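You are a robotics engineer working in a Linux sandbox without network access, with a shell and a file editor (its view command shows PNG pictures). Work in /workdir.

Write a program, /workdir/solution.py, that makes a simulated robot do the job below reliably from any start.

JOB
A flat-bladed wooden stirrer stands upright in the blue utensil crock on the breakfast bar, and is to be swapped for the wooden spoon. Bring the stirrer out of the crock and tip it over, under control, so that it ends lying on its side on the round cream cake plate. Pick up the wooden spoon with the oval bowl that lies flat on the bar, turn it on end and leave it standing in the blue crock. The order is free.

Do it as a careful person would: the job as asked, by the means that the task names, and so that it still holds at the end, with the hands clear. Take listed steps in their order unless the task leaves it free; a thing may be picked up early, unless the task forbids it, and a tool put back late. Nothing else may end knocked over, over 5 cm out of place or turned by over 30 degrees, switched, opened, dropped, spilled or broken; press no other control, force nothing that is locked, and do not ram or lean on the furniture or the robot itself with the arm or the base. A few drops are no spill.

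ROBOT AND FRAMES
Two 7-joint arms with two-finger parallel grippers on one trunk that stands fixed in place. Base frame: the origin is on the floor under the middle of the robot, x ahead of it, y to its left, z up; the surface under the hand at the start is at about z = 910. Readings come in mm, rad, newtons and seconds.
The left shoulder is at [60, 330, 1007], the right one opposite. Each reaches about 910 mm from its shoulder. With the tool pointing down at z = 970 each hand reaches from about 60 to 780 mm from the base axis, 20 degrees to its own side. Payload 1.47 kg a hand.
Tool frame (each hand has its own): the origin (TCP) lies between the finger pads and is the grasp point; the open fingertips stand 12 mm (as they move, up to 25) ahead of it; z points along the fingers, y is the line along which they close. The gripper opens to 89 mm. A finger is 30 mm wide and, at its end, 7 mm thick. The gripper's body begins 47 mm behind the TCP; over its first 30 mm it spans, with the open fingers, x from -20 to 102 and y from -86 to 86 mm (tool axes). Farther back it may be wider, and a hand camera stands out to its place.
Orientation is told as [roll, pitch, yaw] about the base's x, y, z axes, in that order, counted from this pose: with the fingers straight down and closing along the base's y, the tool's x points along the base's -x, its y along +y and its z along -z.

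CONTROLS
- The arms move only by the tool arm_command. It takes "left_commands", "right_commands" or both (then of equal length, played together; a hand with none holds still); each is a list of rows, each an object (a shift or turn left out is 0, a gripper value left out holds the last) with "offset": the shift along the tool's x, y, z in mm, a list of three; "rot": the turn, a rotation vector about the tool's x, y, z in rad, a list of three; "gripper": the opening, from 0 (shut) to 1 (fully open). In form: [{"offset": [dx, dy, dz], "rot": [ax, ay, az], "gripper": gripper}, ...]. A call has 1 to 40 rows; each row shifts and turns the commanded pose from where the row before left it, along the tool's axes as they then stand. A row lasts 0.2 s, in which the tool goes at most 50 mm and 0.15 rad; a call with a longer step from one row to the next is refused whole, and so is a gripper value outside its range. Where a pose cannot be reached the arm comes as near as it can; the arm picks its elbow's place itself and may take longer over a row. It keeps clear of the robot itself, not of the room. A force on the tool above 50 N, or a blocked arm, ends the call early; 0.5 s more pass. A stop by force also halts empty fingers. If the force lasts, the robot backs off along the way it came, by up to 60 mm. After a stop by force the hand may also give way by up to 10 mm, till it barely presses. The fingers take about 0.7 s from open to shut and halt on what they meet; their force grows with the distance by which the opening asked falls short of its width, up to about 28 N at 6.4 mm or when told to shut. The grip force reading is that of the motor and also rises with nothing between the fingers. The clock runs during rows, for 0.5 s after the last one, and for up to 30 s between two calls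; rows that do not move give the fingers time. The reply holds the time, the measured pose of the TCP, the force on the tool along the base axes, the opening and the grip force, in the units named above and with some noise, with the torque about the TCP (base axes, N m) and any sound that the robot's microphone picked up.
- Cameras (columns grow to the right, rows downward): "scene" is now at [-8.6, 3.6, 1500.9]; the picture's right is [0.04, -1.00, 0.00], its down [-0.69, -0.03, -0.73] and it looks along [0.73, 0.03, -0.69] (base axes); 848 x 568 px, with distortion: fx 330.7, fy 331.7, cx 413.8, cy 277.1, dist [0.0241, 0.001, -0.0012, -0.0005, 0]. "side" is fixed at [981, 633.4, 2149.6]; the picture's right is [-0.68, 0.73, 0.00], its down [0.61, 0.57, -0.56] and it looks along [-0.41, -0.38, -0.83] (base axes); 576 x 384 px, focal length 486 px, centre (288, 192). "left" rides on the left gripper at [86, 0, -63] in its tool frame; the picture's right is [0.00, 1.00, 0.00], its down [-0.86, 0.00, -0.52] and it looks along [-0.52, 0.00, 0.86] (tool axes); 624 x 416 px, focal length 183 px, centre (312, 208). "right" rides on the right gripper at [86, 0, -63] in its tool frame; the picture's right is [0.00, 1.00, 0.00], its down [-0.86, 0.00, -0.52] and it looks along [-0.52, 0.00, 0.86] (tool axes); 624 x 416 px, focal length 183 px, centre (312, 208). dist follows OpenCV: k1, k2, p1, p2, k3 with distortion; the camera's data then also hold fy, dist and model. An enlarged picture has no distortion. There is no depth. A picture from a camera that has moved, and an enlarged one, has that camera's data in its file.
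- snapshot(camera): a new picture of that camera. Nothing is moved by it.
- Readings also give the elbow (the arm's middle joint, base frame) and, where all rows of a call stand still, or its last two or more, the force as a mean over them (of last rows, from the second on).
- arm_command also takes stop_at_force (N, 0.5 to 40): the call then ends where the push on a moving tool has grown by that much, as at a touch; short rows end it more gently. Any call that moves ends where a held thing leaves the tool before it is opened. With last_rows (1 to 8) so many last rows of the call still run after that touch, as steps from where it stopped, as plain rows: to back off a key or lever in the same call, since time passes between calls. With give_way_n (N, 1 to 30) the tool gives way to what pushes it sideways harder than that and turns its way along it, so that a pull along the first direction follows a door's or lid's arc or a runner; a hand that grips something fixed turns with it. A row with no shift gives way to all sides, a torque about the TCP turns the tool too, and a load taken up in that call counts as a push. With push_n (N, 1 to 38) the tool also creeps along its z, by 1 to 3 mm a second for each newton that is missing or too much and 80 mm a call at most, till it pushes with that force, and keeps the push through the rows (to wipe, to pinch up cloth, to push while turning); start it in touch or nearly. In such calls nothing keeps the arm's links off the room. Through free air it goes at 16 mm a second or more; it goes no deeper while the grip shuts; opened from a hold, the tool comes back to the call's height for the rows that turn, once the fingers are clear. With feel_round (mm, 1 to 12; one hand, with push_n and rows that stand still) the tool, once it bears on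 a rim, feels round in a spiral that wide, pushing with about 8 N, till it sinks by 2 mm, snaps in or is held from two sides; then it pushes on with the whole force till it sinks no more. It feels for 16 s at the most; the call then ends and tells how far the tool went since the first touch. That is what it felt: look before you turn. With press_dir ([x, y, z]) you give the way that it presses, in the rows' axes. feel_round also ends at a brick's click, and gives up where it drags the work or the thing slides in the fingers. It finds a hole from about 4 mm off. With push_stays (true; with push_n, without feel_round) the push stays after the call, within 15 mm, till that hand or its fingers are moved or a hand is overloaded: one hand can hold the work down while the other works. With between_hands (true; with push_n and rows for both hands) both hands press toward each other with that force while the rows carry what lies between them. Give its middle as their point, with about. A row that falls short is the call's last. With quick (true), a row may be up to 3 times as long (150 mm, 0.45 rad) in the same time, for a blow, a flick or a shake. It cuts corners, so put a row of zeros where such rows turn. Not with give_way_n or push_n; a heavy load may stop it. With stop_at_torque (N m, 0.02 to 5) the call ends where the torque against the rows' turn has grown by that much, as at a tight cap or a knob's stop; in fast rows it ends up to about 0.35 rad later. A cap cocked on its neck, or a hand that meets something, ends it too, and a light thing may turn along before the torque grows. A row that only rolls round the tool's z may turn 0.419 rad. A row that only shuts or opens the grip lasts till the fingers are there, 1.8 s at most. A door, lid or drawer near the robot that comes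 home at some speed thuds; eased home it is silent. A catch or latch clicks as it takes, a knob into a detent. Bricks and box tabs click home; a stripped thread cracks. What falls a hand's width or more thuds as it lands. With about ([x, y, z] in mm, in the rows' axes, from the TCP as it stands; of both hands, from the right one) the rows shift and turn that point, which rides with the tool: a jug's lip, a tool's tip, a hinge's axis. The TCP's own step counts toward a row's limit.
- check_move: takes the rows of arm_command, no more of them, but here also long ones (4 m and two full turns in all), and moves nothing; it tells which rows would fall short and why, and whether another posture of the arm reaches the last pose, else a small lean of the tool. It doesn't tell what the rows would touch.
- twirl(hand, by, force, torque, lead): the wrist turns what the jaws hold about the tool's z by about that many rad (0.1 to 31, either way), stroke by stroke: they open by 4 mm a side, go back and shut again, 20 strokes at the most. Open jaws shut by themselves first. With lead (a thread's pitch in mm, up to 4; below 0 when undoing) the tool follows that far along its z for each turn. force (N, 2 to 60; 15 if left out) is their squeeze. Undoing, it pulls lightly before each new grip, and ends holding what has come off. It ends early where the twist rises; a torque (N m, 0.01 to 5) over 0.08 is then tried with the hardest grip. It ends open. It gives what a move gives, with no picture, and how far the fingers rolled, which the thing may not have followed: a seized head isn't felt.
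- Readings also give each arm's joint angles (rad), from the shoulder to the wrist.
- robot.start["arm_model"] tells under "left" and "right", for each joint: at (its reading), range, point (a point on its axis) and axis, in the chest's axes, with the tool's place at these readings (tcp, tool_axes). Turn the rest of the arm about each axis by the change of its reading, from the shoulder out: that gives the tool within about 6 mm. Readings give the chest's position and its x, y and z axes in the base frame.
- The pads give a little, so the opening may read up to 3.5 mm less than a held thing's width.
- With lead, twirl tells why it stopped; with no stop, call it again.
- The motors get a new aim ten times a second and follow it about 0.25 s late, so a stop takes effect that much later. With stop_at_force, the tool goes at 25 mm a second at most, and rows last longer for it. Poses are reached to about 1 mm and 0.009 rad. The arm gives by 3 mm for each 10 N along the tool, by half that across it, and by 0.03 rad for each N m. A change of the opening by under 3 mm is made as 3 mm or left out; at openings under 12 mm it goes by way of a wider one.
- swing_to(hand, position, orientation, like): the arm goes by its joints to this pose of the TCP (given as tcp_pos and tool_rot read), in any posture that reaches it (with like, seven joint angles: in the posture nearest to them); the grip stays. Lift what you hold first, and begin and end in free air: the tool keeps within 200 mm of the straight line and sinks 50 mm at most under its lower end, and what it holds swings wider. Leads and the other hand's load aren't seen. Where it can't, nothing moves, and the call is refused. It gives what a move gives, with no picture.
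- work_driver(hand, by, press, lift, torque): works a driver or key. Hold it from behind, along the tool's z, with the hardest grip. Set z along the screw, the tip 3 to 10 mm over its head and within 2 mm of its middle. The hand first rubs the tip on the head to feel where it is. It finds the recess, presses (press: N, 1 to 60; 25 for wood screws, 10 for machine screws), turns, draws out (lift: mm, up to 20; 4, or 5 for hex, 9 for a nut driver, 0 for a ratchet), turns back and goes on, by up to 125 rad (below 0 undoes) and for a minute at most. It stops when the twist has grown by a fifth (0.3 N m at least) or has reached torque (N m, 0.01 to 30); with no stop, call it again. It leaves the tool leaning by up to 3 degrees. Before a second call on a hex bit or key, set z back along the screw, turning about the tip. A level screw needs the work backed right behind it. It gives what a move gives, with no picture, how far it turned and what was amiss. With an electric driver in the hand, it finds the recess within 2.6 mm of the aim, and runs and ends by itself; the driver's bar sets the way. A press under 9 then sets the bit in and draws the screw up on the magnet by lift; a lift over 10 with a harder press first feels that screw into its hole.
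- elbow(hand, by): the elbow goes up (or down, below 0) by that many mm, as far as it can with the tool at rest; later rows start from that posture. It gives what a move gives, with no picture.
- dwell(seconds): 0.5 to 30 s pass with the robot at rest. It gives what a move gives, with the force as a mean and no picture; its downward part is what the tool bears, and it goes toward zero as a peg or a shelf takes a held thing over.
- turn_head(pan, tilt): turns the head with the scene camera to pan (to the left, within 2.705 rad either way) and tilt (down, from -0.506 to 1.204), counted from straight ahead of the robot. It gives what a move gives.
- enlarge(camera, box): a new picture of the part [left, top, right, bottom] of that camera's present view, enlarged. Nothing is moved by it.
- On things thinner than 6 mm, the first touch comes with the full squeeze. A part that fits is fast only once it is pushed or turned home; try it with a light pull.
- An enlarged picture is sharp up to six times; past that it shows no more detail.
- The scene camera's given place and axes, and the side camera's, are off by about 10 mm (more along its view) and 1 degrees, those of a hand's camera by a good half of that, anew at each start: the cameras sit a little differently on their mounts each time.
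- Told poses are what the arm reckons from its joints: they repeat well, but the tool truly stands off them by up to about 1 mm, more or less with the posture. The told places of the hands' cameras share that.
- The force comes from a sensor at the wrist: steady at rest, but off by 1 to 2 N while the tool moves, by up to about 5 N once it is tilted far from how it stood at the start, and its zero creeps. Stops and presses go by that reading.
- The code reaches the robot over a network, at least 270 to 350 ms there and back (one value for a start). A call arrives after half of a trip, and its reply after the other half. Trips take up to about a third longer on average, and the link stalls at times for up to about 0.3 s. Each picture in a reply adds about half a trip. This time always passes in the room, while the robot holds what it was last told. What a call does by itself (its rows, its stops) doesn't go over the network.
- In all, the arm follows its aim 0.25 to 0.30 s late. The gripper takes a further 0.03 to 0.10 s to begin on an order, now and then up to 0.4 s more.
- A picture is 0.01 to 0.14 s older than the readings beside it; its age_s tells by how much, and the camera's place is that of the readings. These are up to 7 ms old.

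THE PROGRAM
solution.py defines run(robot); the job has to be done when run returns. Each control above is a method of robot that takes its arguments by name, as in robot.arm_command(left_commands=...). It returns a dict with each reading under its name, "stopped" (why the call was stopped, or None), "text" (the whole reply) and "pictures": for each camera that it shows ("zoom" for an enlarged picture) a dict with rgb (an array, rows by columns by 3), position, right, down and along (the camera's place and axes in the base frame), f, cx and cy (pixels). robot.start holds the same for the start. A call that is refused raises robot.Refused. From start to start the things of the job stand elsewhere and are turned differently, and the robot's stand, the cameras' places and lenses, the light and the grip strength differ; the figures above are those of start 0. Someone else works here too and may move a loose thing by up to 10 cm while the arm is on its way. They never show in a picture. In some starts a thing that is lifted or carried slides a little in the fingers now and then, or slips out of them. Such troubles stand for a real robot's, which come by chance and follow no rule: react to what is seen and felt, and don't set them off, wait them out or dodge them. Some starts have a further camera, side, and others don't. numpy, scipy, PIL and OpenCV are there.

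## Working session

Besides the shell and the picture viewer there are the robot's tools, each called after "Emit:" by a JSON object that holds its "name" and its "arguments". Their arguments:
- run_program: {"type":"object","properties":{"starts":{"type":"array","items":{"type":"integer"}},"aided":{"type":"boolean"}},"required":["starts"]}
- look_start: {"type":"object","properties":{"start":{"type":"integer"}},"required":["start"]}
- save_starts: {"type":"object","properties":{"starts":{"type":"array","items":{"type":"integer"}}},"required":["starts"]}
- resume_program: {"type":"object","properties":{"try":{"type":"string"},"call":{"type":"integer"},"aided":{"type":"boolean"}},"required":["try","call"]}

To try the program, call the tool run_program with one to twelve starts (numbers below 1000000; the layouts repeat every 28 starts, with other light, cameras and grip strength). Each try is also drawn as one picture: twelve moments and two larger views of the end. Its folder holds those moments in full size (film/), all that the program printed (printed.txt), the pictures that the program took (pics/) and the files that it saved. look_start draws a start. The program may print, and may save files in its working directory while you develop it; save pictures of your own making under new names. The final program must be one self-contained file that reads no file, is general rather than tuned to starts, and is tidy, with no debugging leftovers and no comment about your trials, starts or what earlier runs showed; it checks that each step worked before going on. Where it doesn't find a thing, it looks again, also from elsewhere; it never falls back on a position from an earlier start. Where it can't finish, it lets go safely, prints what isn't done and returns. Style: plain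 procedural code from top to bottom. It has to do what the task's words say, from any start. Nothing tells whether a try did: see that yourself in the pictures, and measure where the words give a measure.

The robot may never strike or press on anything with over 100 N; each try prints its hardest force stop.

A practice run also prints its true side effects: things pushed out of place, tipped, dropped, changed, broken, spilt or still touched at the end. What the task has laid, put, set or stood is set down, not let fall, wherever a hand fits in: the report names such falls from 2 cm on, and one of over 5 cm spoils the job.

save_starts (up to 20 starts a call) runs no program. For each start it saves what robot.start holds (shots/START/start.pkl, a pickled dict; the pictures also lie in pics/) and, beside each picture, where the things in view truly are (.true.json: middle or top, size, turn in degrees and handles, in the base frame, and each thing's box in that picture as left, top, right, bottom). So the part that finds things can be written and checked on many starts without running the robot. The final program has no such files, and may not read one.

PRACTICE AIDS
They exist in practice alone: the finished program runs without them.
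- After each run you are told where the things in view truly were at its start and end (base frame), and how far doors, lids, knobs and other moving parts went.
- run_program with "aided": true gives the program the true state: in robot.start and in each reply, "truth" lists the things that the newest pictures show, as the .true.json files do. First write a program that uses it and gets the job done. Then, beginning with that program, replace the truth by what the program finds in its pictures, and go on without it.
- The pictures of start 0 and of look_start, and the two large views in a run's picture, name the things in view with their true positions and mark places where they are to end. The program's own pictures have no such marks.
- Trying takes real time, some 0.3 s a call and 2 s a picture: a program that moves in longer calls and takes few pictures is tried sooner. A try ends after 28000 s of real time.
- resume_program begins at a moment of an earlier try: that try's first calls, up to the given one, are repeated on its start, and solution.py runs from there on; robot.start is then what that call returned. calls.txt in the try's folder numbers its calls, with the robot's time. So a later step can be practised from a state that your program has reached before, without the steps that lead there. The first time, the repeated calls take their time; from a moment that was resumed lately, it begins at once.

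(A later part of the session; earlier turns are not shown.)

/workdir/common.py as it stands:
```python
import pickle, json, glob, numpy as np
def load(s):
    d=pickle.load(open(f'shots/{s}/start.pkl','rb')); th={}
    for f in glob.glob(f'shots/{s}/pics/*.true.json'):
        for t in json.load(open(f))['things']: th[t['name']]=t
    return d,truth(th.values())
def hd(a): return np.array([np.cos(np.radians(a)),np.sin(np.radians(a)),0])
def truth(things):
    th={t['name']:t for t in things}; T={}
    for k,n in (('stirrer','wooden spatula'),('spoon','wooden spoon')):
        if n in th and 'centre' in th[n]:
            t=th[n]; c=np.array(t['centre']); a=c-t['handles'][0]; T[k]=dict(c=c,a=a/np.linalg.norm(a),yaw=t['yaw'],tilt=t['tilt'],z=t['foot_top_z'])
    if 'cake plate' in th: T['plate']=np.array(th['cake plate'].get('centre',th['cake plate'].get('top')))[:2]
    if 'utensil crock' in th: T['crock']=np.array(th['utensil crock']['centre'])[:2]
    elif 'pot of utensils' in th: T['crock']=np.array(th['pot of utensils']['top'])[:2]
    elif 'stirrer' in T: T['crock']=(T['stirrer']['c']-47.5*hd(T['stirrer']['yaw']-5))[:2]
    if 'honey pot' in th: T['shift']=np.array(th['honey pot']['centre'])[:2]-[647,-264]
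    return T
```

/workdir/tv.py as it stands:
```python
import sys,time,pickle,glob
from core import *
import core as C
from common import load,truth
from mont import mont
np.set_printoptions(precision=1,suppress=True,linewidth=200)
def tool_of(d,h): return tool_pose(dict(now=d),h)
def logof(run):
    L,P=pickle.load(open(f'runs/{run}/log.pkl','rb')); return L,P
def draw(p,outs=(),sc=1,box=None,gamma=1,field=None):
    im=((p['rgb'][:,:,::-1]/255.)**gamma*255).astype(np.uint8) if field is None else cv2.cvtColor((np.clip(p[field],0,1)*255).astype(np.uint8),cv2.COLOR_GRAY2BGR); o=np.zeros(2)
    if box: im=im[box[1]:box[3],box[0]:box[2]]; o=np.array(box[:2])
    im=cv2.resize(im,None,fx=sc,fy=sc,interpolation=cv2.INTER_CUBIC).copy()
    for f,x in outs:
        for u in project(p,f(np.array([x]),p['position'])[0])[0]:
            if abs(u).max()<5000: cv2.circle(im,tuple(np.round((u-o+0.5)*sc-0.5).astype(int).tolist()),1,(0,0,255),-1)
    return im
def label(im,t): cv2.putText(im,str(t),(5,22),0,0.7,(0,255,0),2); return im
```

Emit:
{"name": "run_program", "arguments": {"starts": [1,2,3,4,5,6,7,8], "aided": true}}

```text
start 1: the program ran to its end; ended at 195 s after 109 calls; force stops 0; side effects: none; picture: runs/010_start1/film.png
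truly, at the start (base frame, mm): wooden spatula middle [541.0, 131.0, 1068.0], turned 111.0 degrees; cake plate middle [415.0, -345.0, 919.0], turned 180.0 degrees; wooden spoon middle [729.0, 423.0, 918.0], turned -52.0 degrees; utensil crock middle [553.0, 85.0, 990.0], turned -115.0 degrees; honey pot middle [597.0, -264.0, 975.0], turned 180.0 degrees
truly, at the end (base frame, mm): wooden spatula middle [414.0, -343.0, 933.0], turned 90.0 degrees; cake plate middle [415.0, -345.0, 919.0], turned 180.0 degrees; wooden spoon middle [540.0, 55.0, 1046.0], turned -115.0 degrees; honey pot middle [597.0, -264.0, 975.0], turned 180.0 degrees; utensil crock middle [553.0, 85.0, 990.0], turned -115.0 degrees; pepper grinder middle [675.0, -241.0, 979.0], turned 180.0 degrees; oil cruet middle [666.0, -178.0, 985.0], turned 180.0 degrees; oil pourer middle [723.0, -350.0, 980.0], turned 136.0 degrees; salt grinder middle [756.0, -222.0, 979.0], turned 180.0 degrees
22.  918.7 -52.5   1.5] 0.72 0.2
   fit blue crock_outline 1 [551.7  87.8] 0.5 0.1
   glide left [751.  388.1 948.4] goal [751.  388.1 948.2] False [0.0, 0.2, 0.6] 44.5 t 136.7
   glide left [753.1 387.6 938.3] goal [755.2 388.  924.6] True [-0.4, 0.1, 1.4] 44.5 t 139.7
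   glide left [753.  387.9 940.5] goal [753.1 387.6 940.5] False [0.1, 0.1, 0.6] 44.5 t 140.8
   glide left [ 752.9  387.9 1008.2] goal [ 752.7  388.  1008.3] False [0.2, 0.0, 0.1] 10.8 t 145.9
>> stand_in_crock ('left',) {} 145.9
   fit wood utensil_outline 1 [194.5  -0.5  28.    0.7 -11.5] 0.65 0.3
   route 3 1.8
   travel left 44 price 0.0 [-0.18  0.25  0.11  1.43  1.5   1.83 -1.69] tcp [ 557.  115. 1305.] z [-0.19 -0.98 -0.01] 6.3 t 158.7
   fit wood utensil_outline 1 [195.   -0.5  27.4   0.8  -8.9] 0.52 0.3
   fit blue crock_outline 2 [551.5  87.8] 0.42 0.2
   glide left [ 552.6  114.1 1291.1] goal [ 552.7  113.6 1290.1] False [-1.2, 0.1, 1.0] 10.8 t 162.8
   fit wood utensil_outline 1 [195.   -0.6  27.5   0.8  -9.3] 0.5 0.2
   fit blue crock_outline 2 [551.4  87.8] 0.42 0.1
   glide left [ 510.6   99.9 1133.6] goal [ 510.6   99.4 1133.6] False [-1.3, 0.2, 0.8] 10.8 t 172.0
   glide left [ 510.4   99.5 1112.5] goal [ 510.6   99.4 1099.6] True [-1.1, 0.1, 1.8] 10.8 t 176.9
   glide left [ 527.7  187.8 1118.8] goal [ 527.2  187.7 1119.4] False [-1.6, 0.6, 1.4] 37.6 t 184.5
>> park ('left', 1) {} 184.5
   route 2 0.0
   travel left 0 price 0.0 [-0.18 -0.55  0.09  1.84  0.4   1.34 -0.61] tcp [ 450.  270. 1285.] z [ 0.5  -0.29 -0.82] 0.2 t 188.6
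>> park ('right', 1) {} 190.0
   fit blue crock_outline 1 [577.6  78.3] 0.5 0.1
   fit blue crock_outline 2 [551.6  88.4] 0.28 0.1
   fit blue crock_outline 1 [577.6  78.3] 0.5 0.1
   fit blue crock_outline 1 [556.5  84.5] 0.29 0.1
   fit blue crock_outline 1 [550.4  89. ] 0.36 0.0
   fit cream disc_outline 1 [ 407.3 -343.1  133.1] 0.54 0.1
   fit cream disc_outline 1 [ 416.7 -343.2  131.8] 0.52 0.0
   fit grey corner_outline 2 [ 276.1 -479.5] 0.18 0.1
   fit dark disc_outline 2 [ 699.3 -263.4  148.2] 0.3 0.1
   fit wood utensil_outline 3 [ 533.9   44.5  -43.5 -105.1   73.2] 0.4 0.3
   fit wood utensil_outline 1 [ 415.  -345.6  923.4   90.1    0. ] 0.35 0.3
   fit wood utensil_outline 1 [ 418.7 -315.3  958.3   90.6   -0.6] 0.4 0.1
   fit wood utensil_outline 1 [ 419.2 -315.5  958.3   89.3   -0.4] 0.26 0.2
   lying {'stirrer': array([ 415.69, -348.42,  933.  ,   90.6 ,    0.  ])}
Done: the stirrer lies on the plate and the spoon stands in the crock.

start 2: the program ran to its end; ended at 210 s after 116 calls; force stops 0; side effects: none; picture: runs/010_start2/film.png
truly, at the start (base frame, mm): wooden spatula middle [518.0, 161.0, 1068.0], turned 141.0 degrees; cake plate middle [465.0, -345.0, 919.0], turned 180.0 degrees; wooden spoon middle [507.0, 328.0, 918.0], turned -149.0 degrees; utensil crock middle [551.0, 127.0, 990.0], turned -85.0 degrees
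truly, at the end (base frame, mm): wooden spatula middle [466.0, -341.0, 933.0], turned 70.0 degrees; cake plate middle [465.0, -345.0, 919.0], turned 180.0 degrees; wooden spoon middle [505.0, 143.0, 1067.0], turned 158.0 degrees; utensil crock middle [551.0, 127.0, 990.0], turned -85.0 degrees; honey pot middle [647.0, -264.0, 975.0], turned 180.0 degrees
truly, parts that move: frother button slides from 0 (shut) to 2 (open) mm: -0 at the start, -0 to -0 on the way, -0 at the end
])}
Setback: the stirrer was not found
>> park ('left', 1) {} 186.6
   route 1 0.0
   travel left 0 price 0.0 [-0.13 -0.55  0.06  1.85  0.37  1.33 -0.59] tcp [ 450.  270. 1285.] z [ 0.5  -0.29 -0.82] 0.1 t 193.9
>> park ('right', 1) {} 193.9
   route 1 0.0
   travel right 0 price 0.0 [ 0.07 -0.52  0.12  1.84  0.26  1.25 -0.34] tcp [ 450. -190. 1285.] z [ 0.5   0.29 -0.82] 0.1 t 195.4
   fit blue crock_outline 1 [539.8 119.5] 0.48 0.1
   fit blue crock_outline 2 [553.8 126. ] 0.31 0.1
   fit blue crock_outline 1 [539.7 119.5] 0.48 0.1
   fit blue crock_outline 1 [551.3 126.2] 0.25 0.1
   fit blue crock_outline 1 [554.8 126.5] 0.39 0.1
   fit cream disc_outline 1 [ 479.2 -349.   133.3] 0.62 0.1
   fit cream disc_outline 1 [ 464.6 -344.1  131.7] 0.62 0.0
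   fit grey corner_outline 2 [ 336.1 -486.6] 0.19 0.1
   fit dark disc_outline 2 [ 741.5 -263.5  154. ] 0.23 0.1
   fit wood utensil_outline 3 [507.8 143.8 -26.6  14.2  84.9] 0.59 0.3
   fit wood utensil_outline 1 [ 747.6 -295.2  920.4  103.3    0. ] 0.29 0.2
   fit wood utensil_outline 1 [ 761.9 -320.9  889.5  103.1    2. ] 0.22 0.1
   fit wood utensil_outline 1 [ 740.1 -281.4  936.4  102.     1.8] 0.23 0.1
   lying {}
Setback: the stirrer was not found
>> park ('left', 2) {} 195.4
   route 1 0.0
   travel left 0 price 0.0 [-0.22 -0.87  0.09  2.02  0.15  1.38 -0.12] tcp [ 360.  320. 1285.] z [ 0.57  0.   -0.82] 0.1 t 202.5
>> park ('right', 2) {} 202.5
   route 1 0.0
   travel right 0 price 0.0 [-0.02 -0.84  0.2   2.    0.06  1.36  0.17] tcp [ 360. -240. 1285.] z [ 0.57  0.   -0.82] 0.1 t 204.3
   fit blue crock_outline 1 [532.4 122.4] 0.46 0.1
   fit blue crock_outline 2 [554.6 124.3] 0.38 0.1
   fit blue crock_outline 1 [532.3 122.4] 0.46 0.1
   fit blue crock_outline 1 [552.8 125. ] 0.38 0.1
   fit blue crock_outline 1 [555.2 122.9] 0.4 0.1
   fit cream disc_outline 1 [ 479.5 -346.7  131.8] 0.65 0.1
   fit cream disc_outline 1 [ 465.6 -345.9  131.6] 0.64 0.0
   fit grey corner_outline 2 [ 334.8 -483.7] 0.23 0.1
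   fit dark disc_outline 2 [ 744.3 -265.2  154. ] 0.22 0.1
   fit wood utensil_outline 3 [508.7 141.2 -27.4  16.   85.4] 0.54 0.3
   fit wood utensil_outline 1 [ 490.9 -342.6  924.3   71.2    0. ] 0.36 0.4
   fit wood utensil_outline 1 [ 463.8 -335.6  952.8   73.1    1.1] 0.48 0.1
   fit wood utensil_outline 1 [ 465.4 -338.3  950.9   73.     2. ] 0.3 0.1
   lying {'stirrer': array([ 480.31, -347.21,  933.  ,   73.13,    0.  ])}
Done: the stirrer lies on the plate and the spoon stands in the crock.

start 3: the program ran to its end; ended at 111 s after 46 calls; force stops 0; side effects: pot of utensils wooden spatula4 is still touched; picture: runs/010_start3/film.png
truly, at the start (base frame, mm): wooden spatula middle [462.0, -74.0, 1068.0], turned -145.0 degrees; cake plate middle [415.0, -395.0, 919.0], turned 180.0 degrees; wooden spoon middle [456.0, 351.0, 918.0], turned 23.0 degrees; utensil crock middle [504.0, -50.0, 990.0], turned -11.0 degrees
truly, at the end (base frame, mm): wooden spatula middle [507.0, -45.0, 1261.0], turned -51.0 degrees; cake plate middle [415.0, -395.0, 919.0], turned 180.0 degrees; wooden spoon middle [456.0, 351.0, 918.0], turned 23.0 degrees; utensil crock middle [504.0, -50.0, 990.0], turned -11.0 degrees; oil cruet middle [666.0, -228.0, 985.0], turned 180.0 degrees
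al [ 501.1  -37.2 1311.7] False [2.4, -2.7, 0.1] 10.8 t 56.8
>> lay_down ('right',) {'on_plate': True} 56.8
   fit wood utensil_outline 1 [196.1   0.4   8.2   5.4 -11.7] 0.55 0.3
Setback: no clear way was found for the right arm
>> lay_down ('right',) {'on_plate': True} 56.8
   fit wood utensil_outline 1 [196.1   0.3   9.8   6.8 -12.9] 0.55 0.3
Setback: no clear way was found for the right arm
>> lay_down ('right',) {'on_plate': True} 56.8
   fit wood utensil_outline 1 [196.3   0.4   8.2   5.4 -11.8] 0.55 0.3
Setback: no clear way was found for the right arm
>> lay_down ('right',) {'on_plate': True} 56.8
   fit wood utensil_outline 1 [196.3   0.3   8.8   5.9 -12.1] 0.55 0.3
Setback: no clear way was found for the right arm
>> lay_down ('right',) {'on_plate': True} 56.8
   fit wood utensil_outline 1 [196.2   0.4   8.5   5.6 -11.8] 0.55 0.3
Setback: no clear way was found for the right arm
>> lay_down ('right',) {'on_plate': True} 56.8
   fit wood utensil_outline 1 [196.2   0.4   8.2   5.4 -11.8] 0.55 0.3
Setback: no clear way was found for the right arm
>> lay_down ('right',) {'on_plate': True} 56.8
   fit wood utensil_outline 1 [196.2   0.4   8.1   5.4 -11.9] 0.56 0.3
Setback: no clear way was found for the right arm
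>> lay_down ('right',) {'on_plate': True} 56.8
   fit wood utensil_outline 1 [196.2   0.2   8.1   5.5 -12.6] 0.55 0.3
Setback: no clear way was found for the right arm
>> lay_down ('right',) {'on_plate': True} 56.8
   fit wood utensil_outline 1 [196.2   0.4   8.4   5.6 -11.8] 0.55 0.3
Setback: no clear way was found for the right arm
>> lay_down ('right',) {'on_plate': True} 56.8
   fit wood utensil_outline 1 [196.2   0.4   8.3   5.6 -11.7] 0.55 0.3
Setback: no clear way was found for the right arm
>> lay_down ('right',) {'on_plate': True} 56.8
   fit wood utensil_outline 1 [196.3   0.3   8.3   5.5 -11.8] 0.55 0.3
Setback: no clear way was found for the right arm
>> lay_down ('right',) {'on_plate': True} 56.8
   fit wood utensil_outline 1 [196.2   0.4   8.7   5.9 -11.6] 0.55 0.3
Setback: no clear way was found for the right arm
>> lay_down ('right',) {'on_plate': True} 56.8
   fit wood utensil_outline 1 [196.1   0.5   8.3   5.4 -10.7] 0.55 0.3
Setback: no clear way was found for the right arm
>> lay_down ('right',) {'on_plate': True} 56.8
   fit wood utensil_outline 1 [196.2   0.3   8.1   5.4 -11.2] 0.55 0.3
Setback: no clear way was found for the right arm
Not done: the stirrer does not lie on the plate; the spoon does not stand in the crock

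start 4: the program ran to its end; ended at 305 s after 179 calls; force stops 0; side effects: none; picture: runs/010_start4/film.png
truly, at the start (base frame, mm): wooden spatula middle [534.0, -1.0, 1068.0], turned -110.0 degrees; cake plate middle [515.0, -295.0, 919.0], turned 180.0 degrees; wooden spoon middle [606.0, 485.0, 918.0], turned -96.0 degrees; utensil crock middle [555.0, 42.0, 990.0], turned 24.0 degrees; honey pot middle [697.0, -214.0, 975.0], turned 180.0 degrees
truly, at the end (base frame, mm): wooden spatula middle [518.0, -298.0, 933.0], turned -81.0 degrees; cake plate middle [515.0, -295.0, 919.0], turned 180.0 degrees; wooden spoon middle [606.0, 485.0, 918.0], turned -96.0 degrees; honey pot middle [697.0, -214.0, 975.0], turned 180.0 degrees
4 0.1
   fit wood utensil_outline 3 [520.2 100.3 -34.6  95.3  -8.5] 0.11 0.3
   fit wood utensil_outline 1 [608.2 489.8 916.1 -95.5   0. ] 0.54 0.3
   fit wood utensil_outline 1 [619.2 529.7 892.2 -95.8   1.3] 0.44 0.1
   fit wood utensil_outline 1 [610.1 491.4 909.1 -96.4   2. ] 0.55 0.1
   fit wood utensil_outline 1 [ 882.3 -101.3  926.9  191.6    0. ] 0.36 0.3
   fit wood utensil_outline 1 [919.6 -91.7 892.  192.2  -2. ] 0.18 0.1
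   fit wood utensil_outline 1 [ 887.6 -100.1  913.9  191.2    2. ] 0.31 0.1
   lying {'stirrer': array([608.11, 492.48, 916.  , -95.8 ,   0.  ]), 'spoon': array([ 885.37, -100.68,  916.  ,  191.15,    0.  ])}
>> take_lying ('right', 'stirrer', array([608.11, 492.48, 916.  , -95.8 ,   0.  ])) {} 281.4
Setback: no clear way was found for the right arm
>> park ('left', 12) {} 289.3
   route 1 0.0
   travel left 0 price 0.0 [ 0.03 -0.72 -0.17  1.95  0.11  1.34 -0.38] tcp [ 400.  370. 1285.] z [ 0.55 -0.15 -0.82] 0.1 t 293.5
>> park ('right', 12) {} 293.5
   route 1 0.0
   travel right 0 price 0.0 [-0.24 -0.75  0.12  1.97  0.31  1.34 -0.37] tcp [ 400. -290. 1285.] z [ 0.55  0.15 -0.82] 0.2 t 295.4
   fit blue crock_outline 1 [539.8  44.7] 0.42 0.1
   fit blue crock_outline 2 [557.4  45.7] 0.4 0.1
   fit blue crock_outline 1 [539.8  44.6] 0.42 0.1
   fit blue crock_outline 1 [557.3  47. ] 0.45 0.0
   fit blue crock_outline 1 [557.1  43.9] 0.38 0.1
   fit cream disc_outline 1 [ 508.4 -281.6  127.5] 0.45 0.1
   fit cream disc_outline 1 [ 517.9 -292.8  132.1] 0.57 0.0
   fit grey corner_outline 2 [ 382.7 -412.2] 0.29 0.1
   fit dark disc_outline 2 [ 797.4 -218.4  153.4] 0.23 0.1
   fit wood utensil_outline 3 [548.2  95.8 -50.9  93.8 176.8] 0.16 0.3
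   fit wood utensil_outline 1 [613.2 487.1 914.2 -96.4   0. ] 0.67 0.3
   fit wood utensil_outline 1 [649.7 523.3 879.3 -96.    0.1] 0.57 0.1
   fit wood utensil_outline 1 [597.3 475.1 929.  -97.9   2. ] 0.64 0.1
   fit wood utensil_outline 1 [ 859.1 -144.5  930.   166.3    0. ] 0.34 0.4
   fit wood utensil_outline 1 [ 899.  -151.5  896.3  167.7   -0.5] 0.2 0.1
   fit wood utensil_outline 1 [ 835.  -140.7  952.5  167.2   -2. ] 0.33 0.1
   lying {'stirrer': array([611.45, 492.23, 916.  , -96.01,   0.  ]), 'spoon': array([ 890.54, -150.2 ,  916.  ,  167.22,    0.  ])}
>> take_lying ('right', 'stirrer', array([611.45, 492.23, 916.  , -96.01,   0.  ])) {} 297.2
Setback: no clear way was found for the right arm
Not done: the stirrer does not lie on the plate; the spoon does not stand in the crock

start 5: the program ran to its end; ended at 211 s after 117 calls; force stops 0; side effects: none; picture: runs/010_start5/film.png
truly, at the start (base frame, mm): wooden spatula middle [547.0, 28.0, 1068.0], turned -93.0 degrees; cake plate middle [444.0, -330.0, 919.0], turned 87.0 degrees; wooden spoon middle [476.0, 451.0, 918.0], turned -118.0 degrees; utensil crock middle [555.0, 75.0, 990.0], turned 41.0 degrees
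truly, at the end (base frame, mm): wooden spatula middle [444.0, -326.0, 933.0], turned 61.0 degrees; cake plate middle [443.0, -330.0, 919.0], turned 87.0 degrees; wooden spoon middle [603.0, 76.0, 1067.0], turned -10.0 degrees; honey pot middle [647.0, -264.0, 975.0], turned 180.0 degrees; utensil crock middle [555.0, 75.0, 990.0], turned 41.0 degrees
8.6 -118.2    0.1] 0.74 0.2
   fit blue crock_outline 1 [554.8  75.4] 0.42 0.1
   glide left [456.3 413.1 947.2] goal [456.5 413.2 947.7] False [-0.2, 0.4, 0.5] 43.5 t 152.2
   glide left [456.7 413.  934.3] goal [456.5 413.2 923.7] True [-0.6, 0.6, 0.7] 43.5 t 155.5
   glide left [456.7 412.9 936.4] goal [456.7 413.  936.5] False [-0.2, 0.0, 0.3] 43.5 t 156.5
   glide left [ 456.1  412.9 1007.4] goal [ 456.5  413.2 1007.7] False [-0.4, 0.5, -0.2] 10.9 t 162.0
>> stand_in_crock ('left',) {} 162.0
   fit wood utensil_outline 1 [192.6  -0.4  19.    1.4   5.2] 0.76 0.3
   route 3 1.7
   travel left 54 price 0.0 [ 0.05  0.01 -0.07  1.72  1.56  1.54 -1.74] tcp [ 553.   94. 1303.] z [ 0.05 -1.   -0.02] 6.1 t 173.8
   fit wood utensil_outline 1 [193.5  -1.   15.4   2.   -5.5] 0.41 0.3
   fit blue crock_outline 2 [555.1  75.5] 0.41 0.1
   glide left [ 556.2   91.  1288.5] goal [ 557.1   90.9 1288.6] False [0.2, 0.4, -0.3] 10.9 t 177.2
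   fit wood utensil_outline 1 [192.6  -1.1  15.8   1.8  -2.9] 0.42 0.2
   fit blue crock_outline 2 [555.1  75.5] 0.41 0.1
   glide left [ 601.4   93.7 1129.4] goal [ 600.9   93.5 1129.9] False [-0.6, 0.0, 0.2] 10.9 t 186.5
   glide left [ 600.3   94.1 1112.5] goal [ 600.9   93.5 1095.9] True [-0.2, 0.1, 0.9] 10.9 t 190.9
   glide left [ 596.9  184.3 1115.4] goal [ 596.1  183.9 1115. ] False [-0.5, 0.4, 0.3] 37.8 t 198.7
>> park ('left', 2) {} 198.7
   route 3 0.0
   travel left 0 price 0.0 [-0.3  -0.88  0.12  2.02  0.2   1.39 -0.16] tcp [ 360.  320. 1285.] z [ 0.57  0.   -0.82] 0.1 t 204.3
>> park ('right', 2) {} 206.2
   fit blue crock_outline 1 [544.2  78.6] 0.42 0.1
   fit blue crock_outline 2 [554.8  75.4] 0.39 0.1
   fit blue crock_outline 1 [544.3  78.7] 0.42 0.1
   fit blue crock_outline 1 [555.6  74.6] 0.39 0.1
   fit blue crock_outline 1 [555.1  77.8] 0.4 0.1
   fit cream disc_outline 1 [ 439.  -327.3  131.2] 0.68 0.1
   fit cream disc_outline 1 [ 448.7 -328.6  131.4] 0.65 0.0
   fit grey corner_outline 2 [ 331.2 -476.8] 0.27 0.1
   fit dark disc_outline 2 [ 752.5 -263.7  152.9] 0.24 0.1
   fit wood utensil_outline 3 [603.2  76.5  34.   -6.8  95.4] 0.49 0.3
   fit wood utensil_outline 1 [ 453.5 -324.2  921.6   60.1    0. ] 0.39 0.3
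   fit wood utensil_outline 1 [ 426.7 -317.5  949.5   61.3    0.7] 0.44 0.1
   fit wood utensil_outline 1 [ 424.  -309.6  956.6   59.4    0.4] 0.28 0.2
   lying {'stirrer': array([ 439.63, -326.43,  933.  ,   61.29,    0.  ])}
Done: the stirrer lies on the plate and the spoon stands in the crock.

start 6: the program ran to its end; ended at 293 s after 174 calls; force stops 0; side effects: none; picture: runs/010_start6/film.png
truly, at the start (base frame, mm): wooden spatula middle [504.0, -7.0, 1068.0], turned 150.0 degrees; cake plate middle [500.0, -328.0, 919.0], turned 93.0 degrees; wooden spoon middle [643.0, 317.0, 918.0], turned -45.0 degrees; utensil crock middle [543.0, -35.0, 990.0], turned -76.0 degrees
truly, at the end (base frame, mm): wooden spatula middle [501.0, -324.0, 933.0], turned 80.0 degrees; cake plate middle [500.0, -328.0, 919.0], turned 93.0 degrees; wooden spoon middle [643.0, 317.0, 918.0], turned -45.0 degrees; utensil crock middle [543.0, -35.0, 990.0], turned -76.0 degrees; honey pot middle [697.0, -264.0, 975.0], turned 180.0 degrees

   fit wood utensil_outline 3 [579.4  -6.8 -29.2  37.7  97.8] 0.13 0.3
   fit wood utensil_outline 1 [639.3 311.3 924.5 -43.2   0. ] 0.64 0.3
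   fit wood utensil_outline 1 [642.7 339.3 905.4 -45.8   2. ] 0.62 0.1
   fit wood utensil_outline 1 [633.7 302.1 931.8 -46.1   2. ] 0.62 0.1
   fit wood utensil_outline 1 [ 880.4 -172.3  929.9  183.4    0. ] 0.39 0.2
   fit wood utensil_outline 1 [ 915.  -169.1  895.   184.    -2. ] 0.19 0.1
   fit wood utensil_outline 1 [ 887.1 -173.1  919.2  182.7    1.7] 0.3 0.1
   lying {'stirrer': array([637.13, 326.49, 916.  , -45.78,   0.  ]), 'spoon': array([ 890.48, -172.63,  916.  ,  182.66,    0.  ])}
>> take_lying ('right', 'stirrer', array([637.13, 326.49, 916.  , -45.78,   0.  ])) {} 270.5
Setback: no clear way was found for the right arm
>> park ('right', 12) {} 278.3
   route 1 0.0
   travel right 0 price 0.0 [ 0.13 -0.74 -0.05  1.97  0.07  1.3  -0.17] tcp [ 400. -290. 1285.] z [ 0.55  0.15 -0.82] 0.1 t 281.8
>> park ('left', 12) {} 283.4
   route 1 0.0
   travel left 0 price 0.0 [ 0.03 -0.72 -0.17  1.94  0.11  1.34 -0.39] tcp [ 400.  370. 1285.] z [ 0.55 -0.15 -0.82] 0.1 t 285.1
   fit blue crock_outline 1 [548.7 -28.5] 0.43 0.1
   fit blue crock_outline 2 [541.9 -38.4] 0.33 0.1
   fit blue crock_outline 1 [548.9 -28.6] 0.43 0.1
   fit blue crock_outline 1 [541.4 -39.7] 0.47 0.0
   fit blue crock_outline 1 [546.7 -31.8] 0.32 0.0
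   fit cream disc_outline 1 [ 497.1 -327.6  132. ] 0.36 0.1
   fit cream disc_outline 1 [ 500.6 -330.   132. ] 0.34 0.0
   fit grey corner_outline 2 [ 379.4 -478.8] 0.26 0.1
   fit dark disc_outline 2 [ 803.6 -267.2  149.1] 0.28 0.1
   fit wood utensil_outline 3 [590.7 -21.2 -12.3  78.1 105. ] 0.12 0.3
   fit wood utensil_outline 1 [629.7 316.  926.  -43.7   0. ] 0.6 0.3
   fit wood utensil_outline 1 [648.4 331.6 904.9 -41.2  -2. ] 0.58 0.1
   fit wood utensil_outline 1 [623.7 311.6 931.1 -42.7  -0.8] 0.59 0.1
   fit wood utensil_outline 1 [ 868.4 -204.7  927.5  164.6    0. ] 0.39 0.3
   fit wood utensil_outline 1 [ 908.1 -215.1  896.8  165.     1.4] 0.22 0.2
   fit wood utensil_outline 1 [ 828.5 -197.9  958.8  164.4   -0.1] 0.33 0.1
   lying {'stirrer': array([635.91, 325.19, 916.  , -41.16,   0.  ]), 'spoon': array([ 895.69, -212.87,  916.  ,  164.39,    0.  ])}
>> take_lying ('right', 'stirrer', array([635.91, 325.19, 916.  , -41.16,   0.  ])) {} 285.1
Setback: no clear way was found for the right arm
Not done: the stirrer does not lie on the plate; the spoon does not stand in the crock

start 7: the program ran to its end; ended at 309 s after 182 calls; force stops 0; side effects: none; picture: runs/010_start7/film.png
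truly, at the start (base frame, mm): wooden spatula middle [465.0, 51.0, 1068.0], turned -32.0 degrees; cake plate middle [456.0, -371.0, 919.0], turned -180.0 degrees; wooden spoon middle [592.0, 311.0, 918.0], turned -53.0 degrees; utensil crock middle [427.0, 80.0, 990.0], turned 102.0 degrees
truly, at the end (base frame, mm): wooden spatula middle [459.0, -375.0, 933.0], turned -70.0 degrees; cake plate middle [456.0, -371.0, 919.0], turned -180.0 degrees; wooden spoon middle [592.0, 311.0, 918.0], turned -53.0 degrees; honey pot middle [647.0, -263.0, 975.0], turned 180.0 degrees; utensil crock middle [427.0, 80.0, 990.0], turned 102.0 degrees
7 0.1
   fit dark disc_outline 2 [ 751.5 -265.8  153.3] 0.3 0.1
   fit wood utensil_outline 3 [368.7  82.2 -73.1 -73.8  57.8] 0.09 0.3
   fit wood utensil_outline 1 [595.7 315.3 918.6 -51.5   0. ] 0.69 0.3
   fit wood utensil_outline 1 [599.2 348.5 895.9 -52.5   1. ] 0.61 0.1
   fit wood utensil_outline 1 [589.6 303.  929.1 -53.6   2. ] 0.63 0.1
   fit wood utensil_outline 1 [ 836.3 -163.3  926.6 -175.1    0. ] 0.37 0.3
   fit wood utensil_outline 1 [ 868.7 -157.7  891.8 -173.9   -1.9] 0.21 0.2
   fit wood utensil_outline 1 [ 846.1 -163.6  909.8 -176.2    1.9] 0.29 0.1
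   lying {'stirrer': array([590.73, 324.19, 916.  , -52.46,   0.  ]), 'spoon': array([ 840.18, -164.66,  916.  , -176.2 ,    0.  ])}
>> take_lying ('right', 'stirrer', array([590.73, 324.19, 916.  , -52.46,   0.  ])) {} 285.4
Setback: no clear way was found for the right arm
>> park ('right', 12) {} 293.8
   route 1 0.0
   travel right 0 price 0.0 [-0.15 -0.74  0.08  1.97  0.26  1.33 -0.33] tcp [ 400. -290. 1285.] z [ 0.55  0.15 -0.82] 0.1 t 297.3
>> park ('left', 12) {} 298.8
   route 1 0.0
   travel left 0 price 0.0 [ 0.03 -0.72 -0.17  1.94  0.11  1.34 -0.38] tcp [ 400.  370. 1285.] z [ 0.55 -0.15 -0.82] 0.2 t 300.7
   fit blue crock_outline 1 [443.7  78.8] 0.36 0.1
   fit blue crock_outline 2 [430.4  82.7] 0.35 0.1
   fit blue crock_outline 1 [443.5  78.9] 0.36 0.1
   fit blue crock_outline 1 [433.   84.4] 0.37 0.1
   fit blue crock_outline 1 [428.3  83.3] 0.4 0.1
   fit cream disc_outline 1 [ 468.4 -383.3  136. ] 0.45 0.1
   fit cream disc_outline 1 [ 462.2 -368.4  131.4] 0.53 0.0
   fit grey corner_outline 2 [ 332.7 -355.1] 0.25 0.2
   fit dark disc_outline 2 [ 741.5 -232.2  146. ] 0.08 0.1
   fit wood utensil_outline 3 [368.6  87.9  -3.8  87.8  43.8] 0.11 0.3
   fit wood utensil_outline 1 [589.8 312.6 930.  -50.2   0. ] 0.65 0.4
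   fit wood utensil_outline 1 [609.6 333.2 905.5 -52.5   2. ] 0.62 0.1
   fit wood utensil_outline 1 [581.2 309.9 936.8 -52.5   2. ] 0.59 0.1
   fit wood utensil_outline 1 [ 674.5 -149.9  924.8  -22.1    0. ] 0.3 0.4
   fit wood utensil_outline 1 [ 657.8 -162.6  902.5  -14.3   -2. ] 0.22 0.1
   fit wood utensil_outline 1 [ 634.8 -149.7  942.9  -17.9    1.4] 0.24 0.1
   lying {'stirrer': array([598.36, 327.32, 916.  , -52.46,   0.  ])}
>> take_lying ('right', 'stirrer', array([598.36, 327.32, 916.  , -52.46,   0.  ])) {} 300.7
Setback: no clear way was found for the right arm
Not done: the stirrer does not lie on the plate; the spoon does not stand in the crock

start 8: the program ran to its end; ended at 228 s after 130 calls; force stops 0; side effects: none; picture: runs/010_start8/film.png
truly, at the start (base frame, mm): wooden spatula middle [437.0, 3.0, 1068.0], turned -29.0 degrees; cake plate middle [465.0, -345.0, 919.0], turned 180.0 degrees; wooden spoon middle [653.0, 493.0, 918.0], turned 103.0 degrees; utensil crock middle [398.0, 31.0, 990.0], turned 105.0 degrees
truly, at the end (base frame, mm): wooden spatula middle [466.0, -341.0, 933.0], turned 91.0 degrees; cake plate middle [465.0, -345.0, 919.0], turned 180.0 degrees; wooden spoon middle [371.0, 13.0, 1047.0], turned -143.0 degrees; honey pot middle [647.0, -264.0, 975.0], turned 180.0 degrees; utensil crock middle [398.0, 31.0, 990.0], turned 105.0 degrees; pepper grinder middle [725.0, -241.0, 979.0], turned 180.0 degrees; oil cruet middle [716.0, -178.0, 985.0], turned 180.0 degrees
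 917.7 102.5   0.3] 0.64 0.1
   fit blue crock_outline 1 [401.5  31.1] 0.28 0.1
   glide left [642.  535.5 946.3] goal [641.5 535.7 946.9] False [-0.4, -0.1, 0.5] 43.9 t 169.5
   glide left [642.3 535.5 933. ] goal [641.5 535.9 922.9] True [-1.0, 0.0, 1.1] 43.9 t 172.9
   glide left [642.5 535.6 935.3] goal [642.3 535.5 935.2] False [-0.6, 0.2, 0.4] 43.9 t 174.0
   glide left [ 641.   535.9 1006.8] goal [ 641.5  535.8 1006.9] False [-0.5, -0.1, -0.2] 10.8 t 179.1
>> stand_in_crock ('left',) {} 179.1
   fit wood utensil_outline 1 [195.1   0.3  23.7   6.2   2. ] 0.55 0.2
   route 3 1.2
   travel left 18 price 0.0 [-0.04  0.24  0.18  1.38  1.38  2.14 -1.69] tcp [ 417.   49. 1308.] z [-0.65 -0.75 -0.11] 4.3 t 191.9
   fit wood utensil_outline 1 [197.6   0.8  26.    8.9   2.3] 0.44 0.2
   fit blue crock_outline 2 [401.2  31.2] 0.28 0.1
   glide left [ 414.9   51.7 1296.5] goal [ 415.8   52.6 1296.2] False [-0.6, -0.3, 0.0] 10.8 t 195.8
   fit wood utensil_outline 1 [199.4   0.5  22.9   7.4   2.4] 0.42 0.2
   fit blue crock_outline 2 [401.4  31.2] 0.27 0.1
   glide left [ 380.7   80.2 1139.3] goal [ 380.   80. 1139.] False [-0.6, -0.2, 0.2] 10.8 t 205.1
   glide left [ 378.8   80.3 1116.4] goal [ 380.   80. 1105.] True [-0.5, -0.2, 0.7] 10.8 t 210.1
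   glide left [ 436.3  148.5 1127.7] goal [ 436.4  148.5 1128. ] False [-0.6, -0.3, 0.1] 38.5 t 217.7
>> park ('left', 4) {} 217.7
   route 2 0.0
   travel left 0 price 0.0 [-0.15 -0.55  0.08  1.85  0.38  1.34 -0.6 ] tcp [ 450.  270. 1285.] z [ 0.5  -0.29 -0.82] 0.2 t 221.9
>> park ('right', 4) {} 223.3
   fit blue crock_outline 1 [397.8  27. ] 0.3 0.1
   fit blue crock_outline 2 [401.8  31.5] 0.26 0.1
   fit blue crock_outline 1 [397.7  27.1] 0.3 0.1
   fit blue crock_outline 1 [404.2  32.7] 0.37 0.1
   fit blue crock_outline 1 [396.5  33. ] 0.25 0.1
   fit cream disc_outline 1 [ 477.9 -358.7  136. ] 0.37 0.1
   fit cream disc_outline 1 [ 470.2 -340.6  131.5] 0.43 0.0
   fit grey corner_outline 2 [ 332.3 -500.2] 0.21 0.1
   fit dark disc_outline 2 [ 743.8 -269.   153.3] 0.26 0.1
   fit wood utensil_outline 3 [360.1   3.2 -75.1 -59.5  20.8] 0.55 0.3
   fit wood utensil_outline 1 [ 483.2 -348.   925.5   94.1    0. ] 0.28 0.3
   fit wood utensil_outline 1 [ 455.6 -336.5  960.4   94.2    1.7] 0.39 0.1
   fit wood utensil_outline 1 [ 496.7 -355.8  912.2   94.4    2. ] 0.32 0.1
   lying {'stirrer': array([ 479.34, -354.85,  933.  ,   94.18,    0.  ])}
Done: the stirrer lies on the plate and the spoon stands in the crock.
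```

```bash
cd /workdir && head -60 runs/010_start3/printed.txt | cut -c1-200; for s in 1 2 4 5 6 7 8; do echo == $s; grep -n "Setback" runs/010_start$s/printed.txt | head -5; done; cat mont.py
```

```text
   glide left [ 379.9   92.3 1284.9] goal [ 380.1   91.9 1285. ] False [0.2, -0.1, 0.1] 88.8 t 1.6
   glide right [ 295.  -124.  1284.4] goal [ 295.1 -124.  1285. ] False [-0.2, -0.2, 0.0] 88.8 t 2.6
>> park ('left', 0) {} 2.6
   route 2 0.0
   travel left 0 price 0.0 [-0.15 -0.7  -0.09  1.94  0.23  1.35 -0.48] tcp [ 400.  370. 1285.] z [ 0.55 -0.15 -0.82] 0.2 t 7.2
   fit dark finger_outline 2 [-6.5  4.8  3. ] 0.52 0.3
>> park ('right', 0) {} 7.2
   route 4 1.1
   travel right 0 price 0.0 [-0.12 -0.74  0.06  1.97  0.23  1.32 -0.31] tcp [ 400. -290. 1285.] z [ 0.55  0.15 -0.82] 1.2 t 15.7
   fit dark finger_outline 2 [ 3.   1.9 -3.8] 0.44 0.3
   fit blue crock_outline 1 [492.3 -44.6] 0.47 0.1
   fit blue crock_outline 2 [509.4 -46.3] 0.38 0.1
   fit blue crock_outline 1 [492.2 -44.7] 0.47 0.1
   fit blue crock_outline 1 [510.4 -44.9] 0.48 0.1
   fit blue crock_outline 1 [507.  -47.7] 0.33 0.1
   fit cream disc_outline 1 [ 412.5 -382.2  128.8] 0.55 0.1
   fit cream disc_outline 1 [ 416.1 -389.7  131.3] 0.56 0.1
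   fit grey corner_outline 2 [ 287.8 -372.2] 0.17 0.2
   fit dark disc_outline 2 [ 660.1 -252.   154. ] 0.1 0.1
   fit wood utensil_outline 3 [467.1 -70.7 -16.7 -10.5 124.3] 0.57 0.5
>> take_standing ('right',) {} 15.7
   route 6 1.4
   travel right 14 price 0.16 [ 0.93  0.43  0.6   1.58 -1.33  2.26  2.29] tcp [ 362.   33. 1133.] z [ 0.68 -0.72 -0.12] 4.0 t 37.2
   fit blue crock_outline 3 [508.9 -49.4] 0.27 0.3
   fit wood utensil_outline 4 [461.3 -71.2 -17.8 -13.7 124.4] 0.41 0.5
   glide right [ 413.6  -29.6 1123.7] goal [ 413.7  -30.6 1123.7] False [2.4, -2.5, 0.5] 60.0 t 44.3
   fit blue crock_outline 3 [509.1 -46. ] 0.2 0.2
   fit wood utensil_outline 4 [465.2 -75.7 -22.3  -8.8 122.9] 0.38 0.6
   glide right [ 449.9  -69.2 1117.3] goal [ 450.3  -69.6 1116.6] False [2.4, -3.1, 0.6] 60.0 t 49.7
   glide right [ 501.1  -37.8 1311.4] goal [ 501.1  -37.2 1311.7] False [2.4, -2.7, 0.1] 10.8 t 56.8
>> lay_down ('right',) {'on_plate': True} 56.8
   fit wood utensil_outline 1 [196.1   0.4   8.2   5.4 -11.7] 0.55 0.3
Setback: no clear way was found for the right arm
>> lay_down ('right',) {'on_plate': True} 56.8
   fit wood utensil_outline 1 [196.1   0.3   9.8   6.8 -12.9] 0.55 0.3
Setback: no clear way was found for the right arm
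>> lay_down ('right',) {'on_plate': True} 56.8
   fit wood utensil_outline 1 [196.3   0.4   8.2   5.4 -11.8] 0.55 0.3
Setback: no clear way was found for the right arm
>> lay_down ('right',) {'on_plate': True} 56.8
   fit wood utensil_outline 1 [196.3   0.3   8.8   5.9 -12.1] 0.55 0.3
Setback: no clear way was found for the right arm
>> lay_down ('right',) {'on_plate': True} 56.8
   fit wood utensil_outline 1 [196.2   0.4   8.5   5.6 -11.8] 0.55 0.3
Setback: no clear way was found for the right arm
>> lay_down ('right',) {'on_plate': True} 56.8
   fit wood utensil_outline 1 [196.2   0.4   8.2   5.4 -11.8] 0.55 0.3
Setback: no clear way was found for the right arm
>> lay_down ('right',) {'on_plate': True} 56.8
   fit wood utensil_outline 1 [196.2   0.4   8.1   5.4 -11.9] 0.56 0.3
Setback: no clear way was found for the right arm
>> lay_down ('right',) {'on_plate': True} 56.8
   fit wood utensil_outline 1 [196.2   0.2   8.1   5.5 -12.6] 0.55 0.3
Setback: no clear way was found for the right arm
>> lay_down ('right',) {'on_plate': True} 56.8
   fit wood utensil_outline 1 [196.2   0.4   8.4   5.6 -11.8] 0.55 0.3
Setback: no clear way was found for the right arm
>> lay_down ('right',) {'on_plate': True} 56.8
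   fit wood utensil_outline 1 [196.2   0.4   8.3   5.6 -11.7] 0.55 0.3
Setback: no clear way was found for the right arm
== 1
65:Setback: no clear way was found for the right arm
== 2
118:Setback: the stirrer was not found
139:Setback: the stirrer was not found
== 4
65:Setback: no clear way was found for the right arm
89:Setback: the stirrer was not found
114:Setback: no clear way was found for the right arm
139:Setback: no clear way was found for the right arm
164:Setback: no clear way was found for the right arm
== 5
65:Setback: no clear way was found for the right arm
89:Setback: the stirrer was not found
== 6
65:Setback: no clear way was found for the right arm
90:Setback: no clear way was found for the right arm
115:Setback: no clear way was found for the right arm
140:Setback: no clear way was found for the right arm
165:Setback: no clear way was found for the right arm
== 7
65:Setback: no clear way was found for the right arm
89:Setback: the stirrer was not found
114:Setback: no clear way was found for the right arm
139:Setback: no clear way was found for the right arm
164:Setback: no clear way was found for the right arm
== 8
64:Setback: the stirrer was not found
88:Setback: the stirrer was not found
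113:Setback: no clear way was found for the right arm
138:Setback: no clear way was found for the right arm
import cv2, numpy as np, pickle
def mont(ims, cols, scale=1.0):
    h=max(i.shape[0] for i in ims); w=max(i.shape[1] for i in ims)
    rows=(len(ims)+cols-1)//cols
    M=np.zeros((rows*h,cols*w,3),np.uint8)
    for k,i in enumerate(ims):
        M[k//cols*h:k//cols*h+i.shape[0], k%cols*w:k%cols*w+i.shape[1]]=i
    return cv2.resize(M,None,fx=scale,fy=scale,interpolation=cv2.INTER_AREA) if scale!=1 else M
if __name__=='__main__':
  for a in range(0,28,9):
    ims=[]
    for s in range(a,a+9):
        d=pickle.load(open(f'shots/{s}/start.pkl','rb'))
        im=d['pictures']['scene']['rgb'][:,:,::-1].copy()
        cv2.putText(im,str(s),(10,40),0,1.3,(0,0,255),3)
        ims.append(im)
    cv2.imwrite(f'v/m{a}.png',mont(ims,3,0.7))
```

```bash
cd /workdir && cat > t4.py <<'EOF'
exec(open('tv.py').read())
ims=[]
for s in (1,2,4,5,6,7,8):
    L,P=logof(f'010_start{s}')
    # first scene picture after the stirrer is laid
    k=[i for i,p in enumerate(P) if p['camera']=='scene' and p['state']['kind']=='stirrer' and p['state']['holder'] is None and p['rgb'].shape[1]==848]
    p=P[k[0]]; print(s,len(P),k[:3],p['rgb'].shape)
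    ims.append(label(draw(p,box=(200,100,760,420)),s))
    p=P[k[0]+2]; ims.append(label(draw(p,box=(40,40,600,360)),p['camera']))
W=4
ims+= [ims[0]*0]*(-len(ims)%W)
cv2.imwrite('v/a.png',np.vstack([np.hstack(ims[i:i+W]) for i in range(0,len(ims),W)]))
EOF
python t4.py
```

```text
1 41 [16, 19, 20] (568, 848, 3)
2 48 [16, 19, 20] (568, 848, 3)
4 81 [16, 19, 20] (568, 848, 3)
5 46 [16, 19, 20] (568, 848, 3)
6 81 [16, 19, 20] (568, 848, 3)
7 81 [16, 19, 20] (568, 848, 3)
8 56 [16, 19, 20] (568, 848, 3)
```

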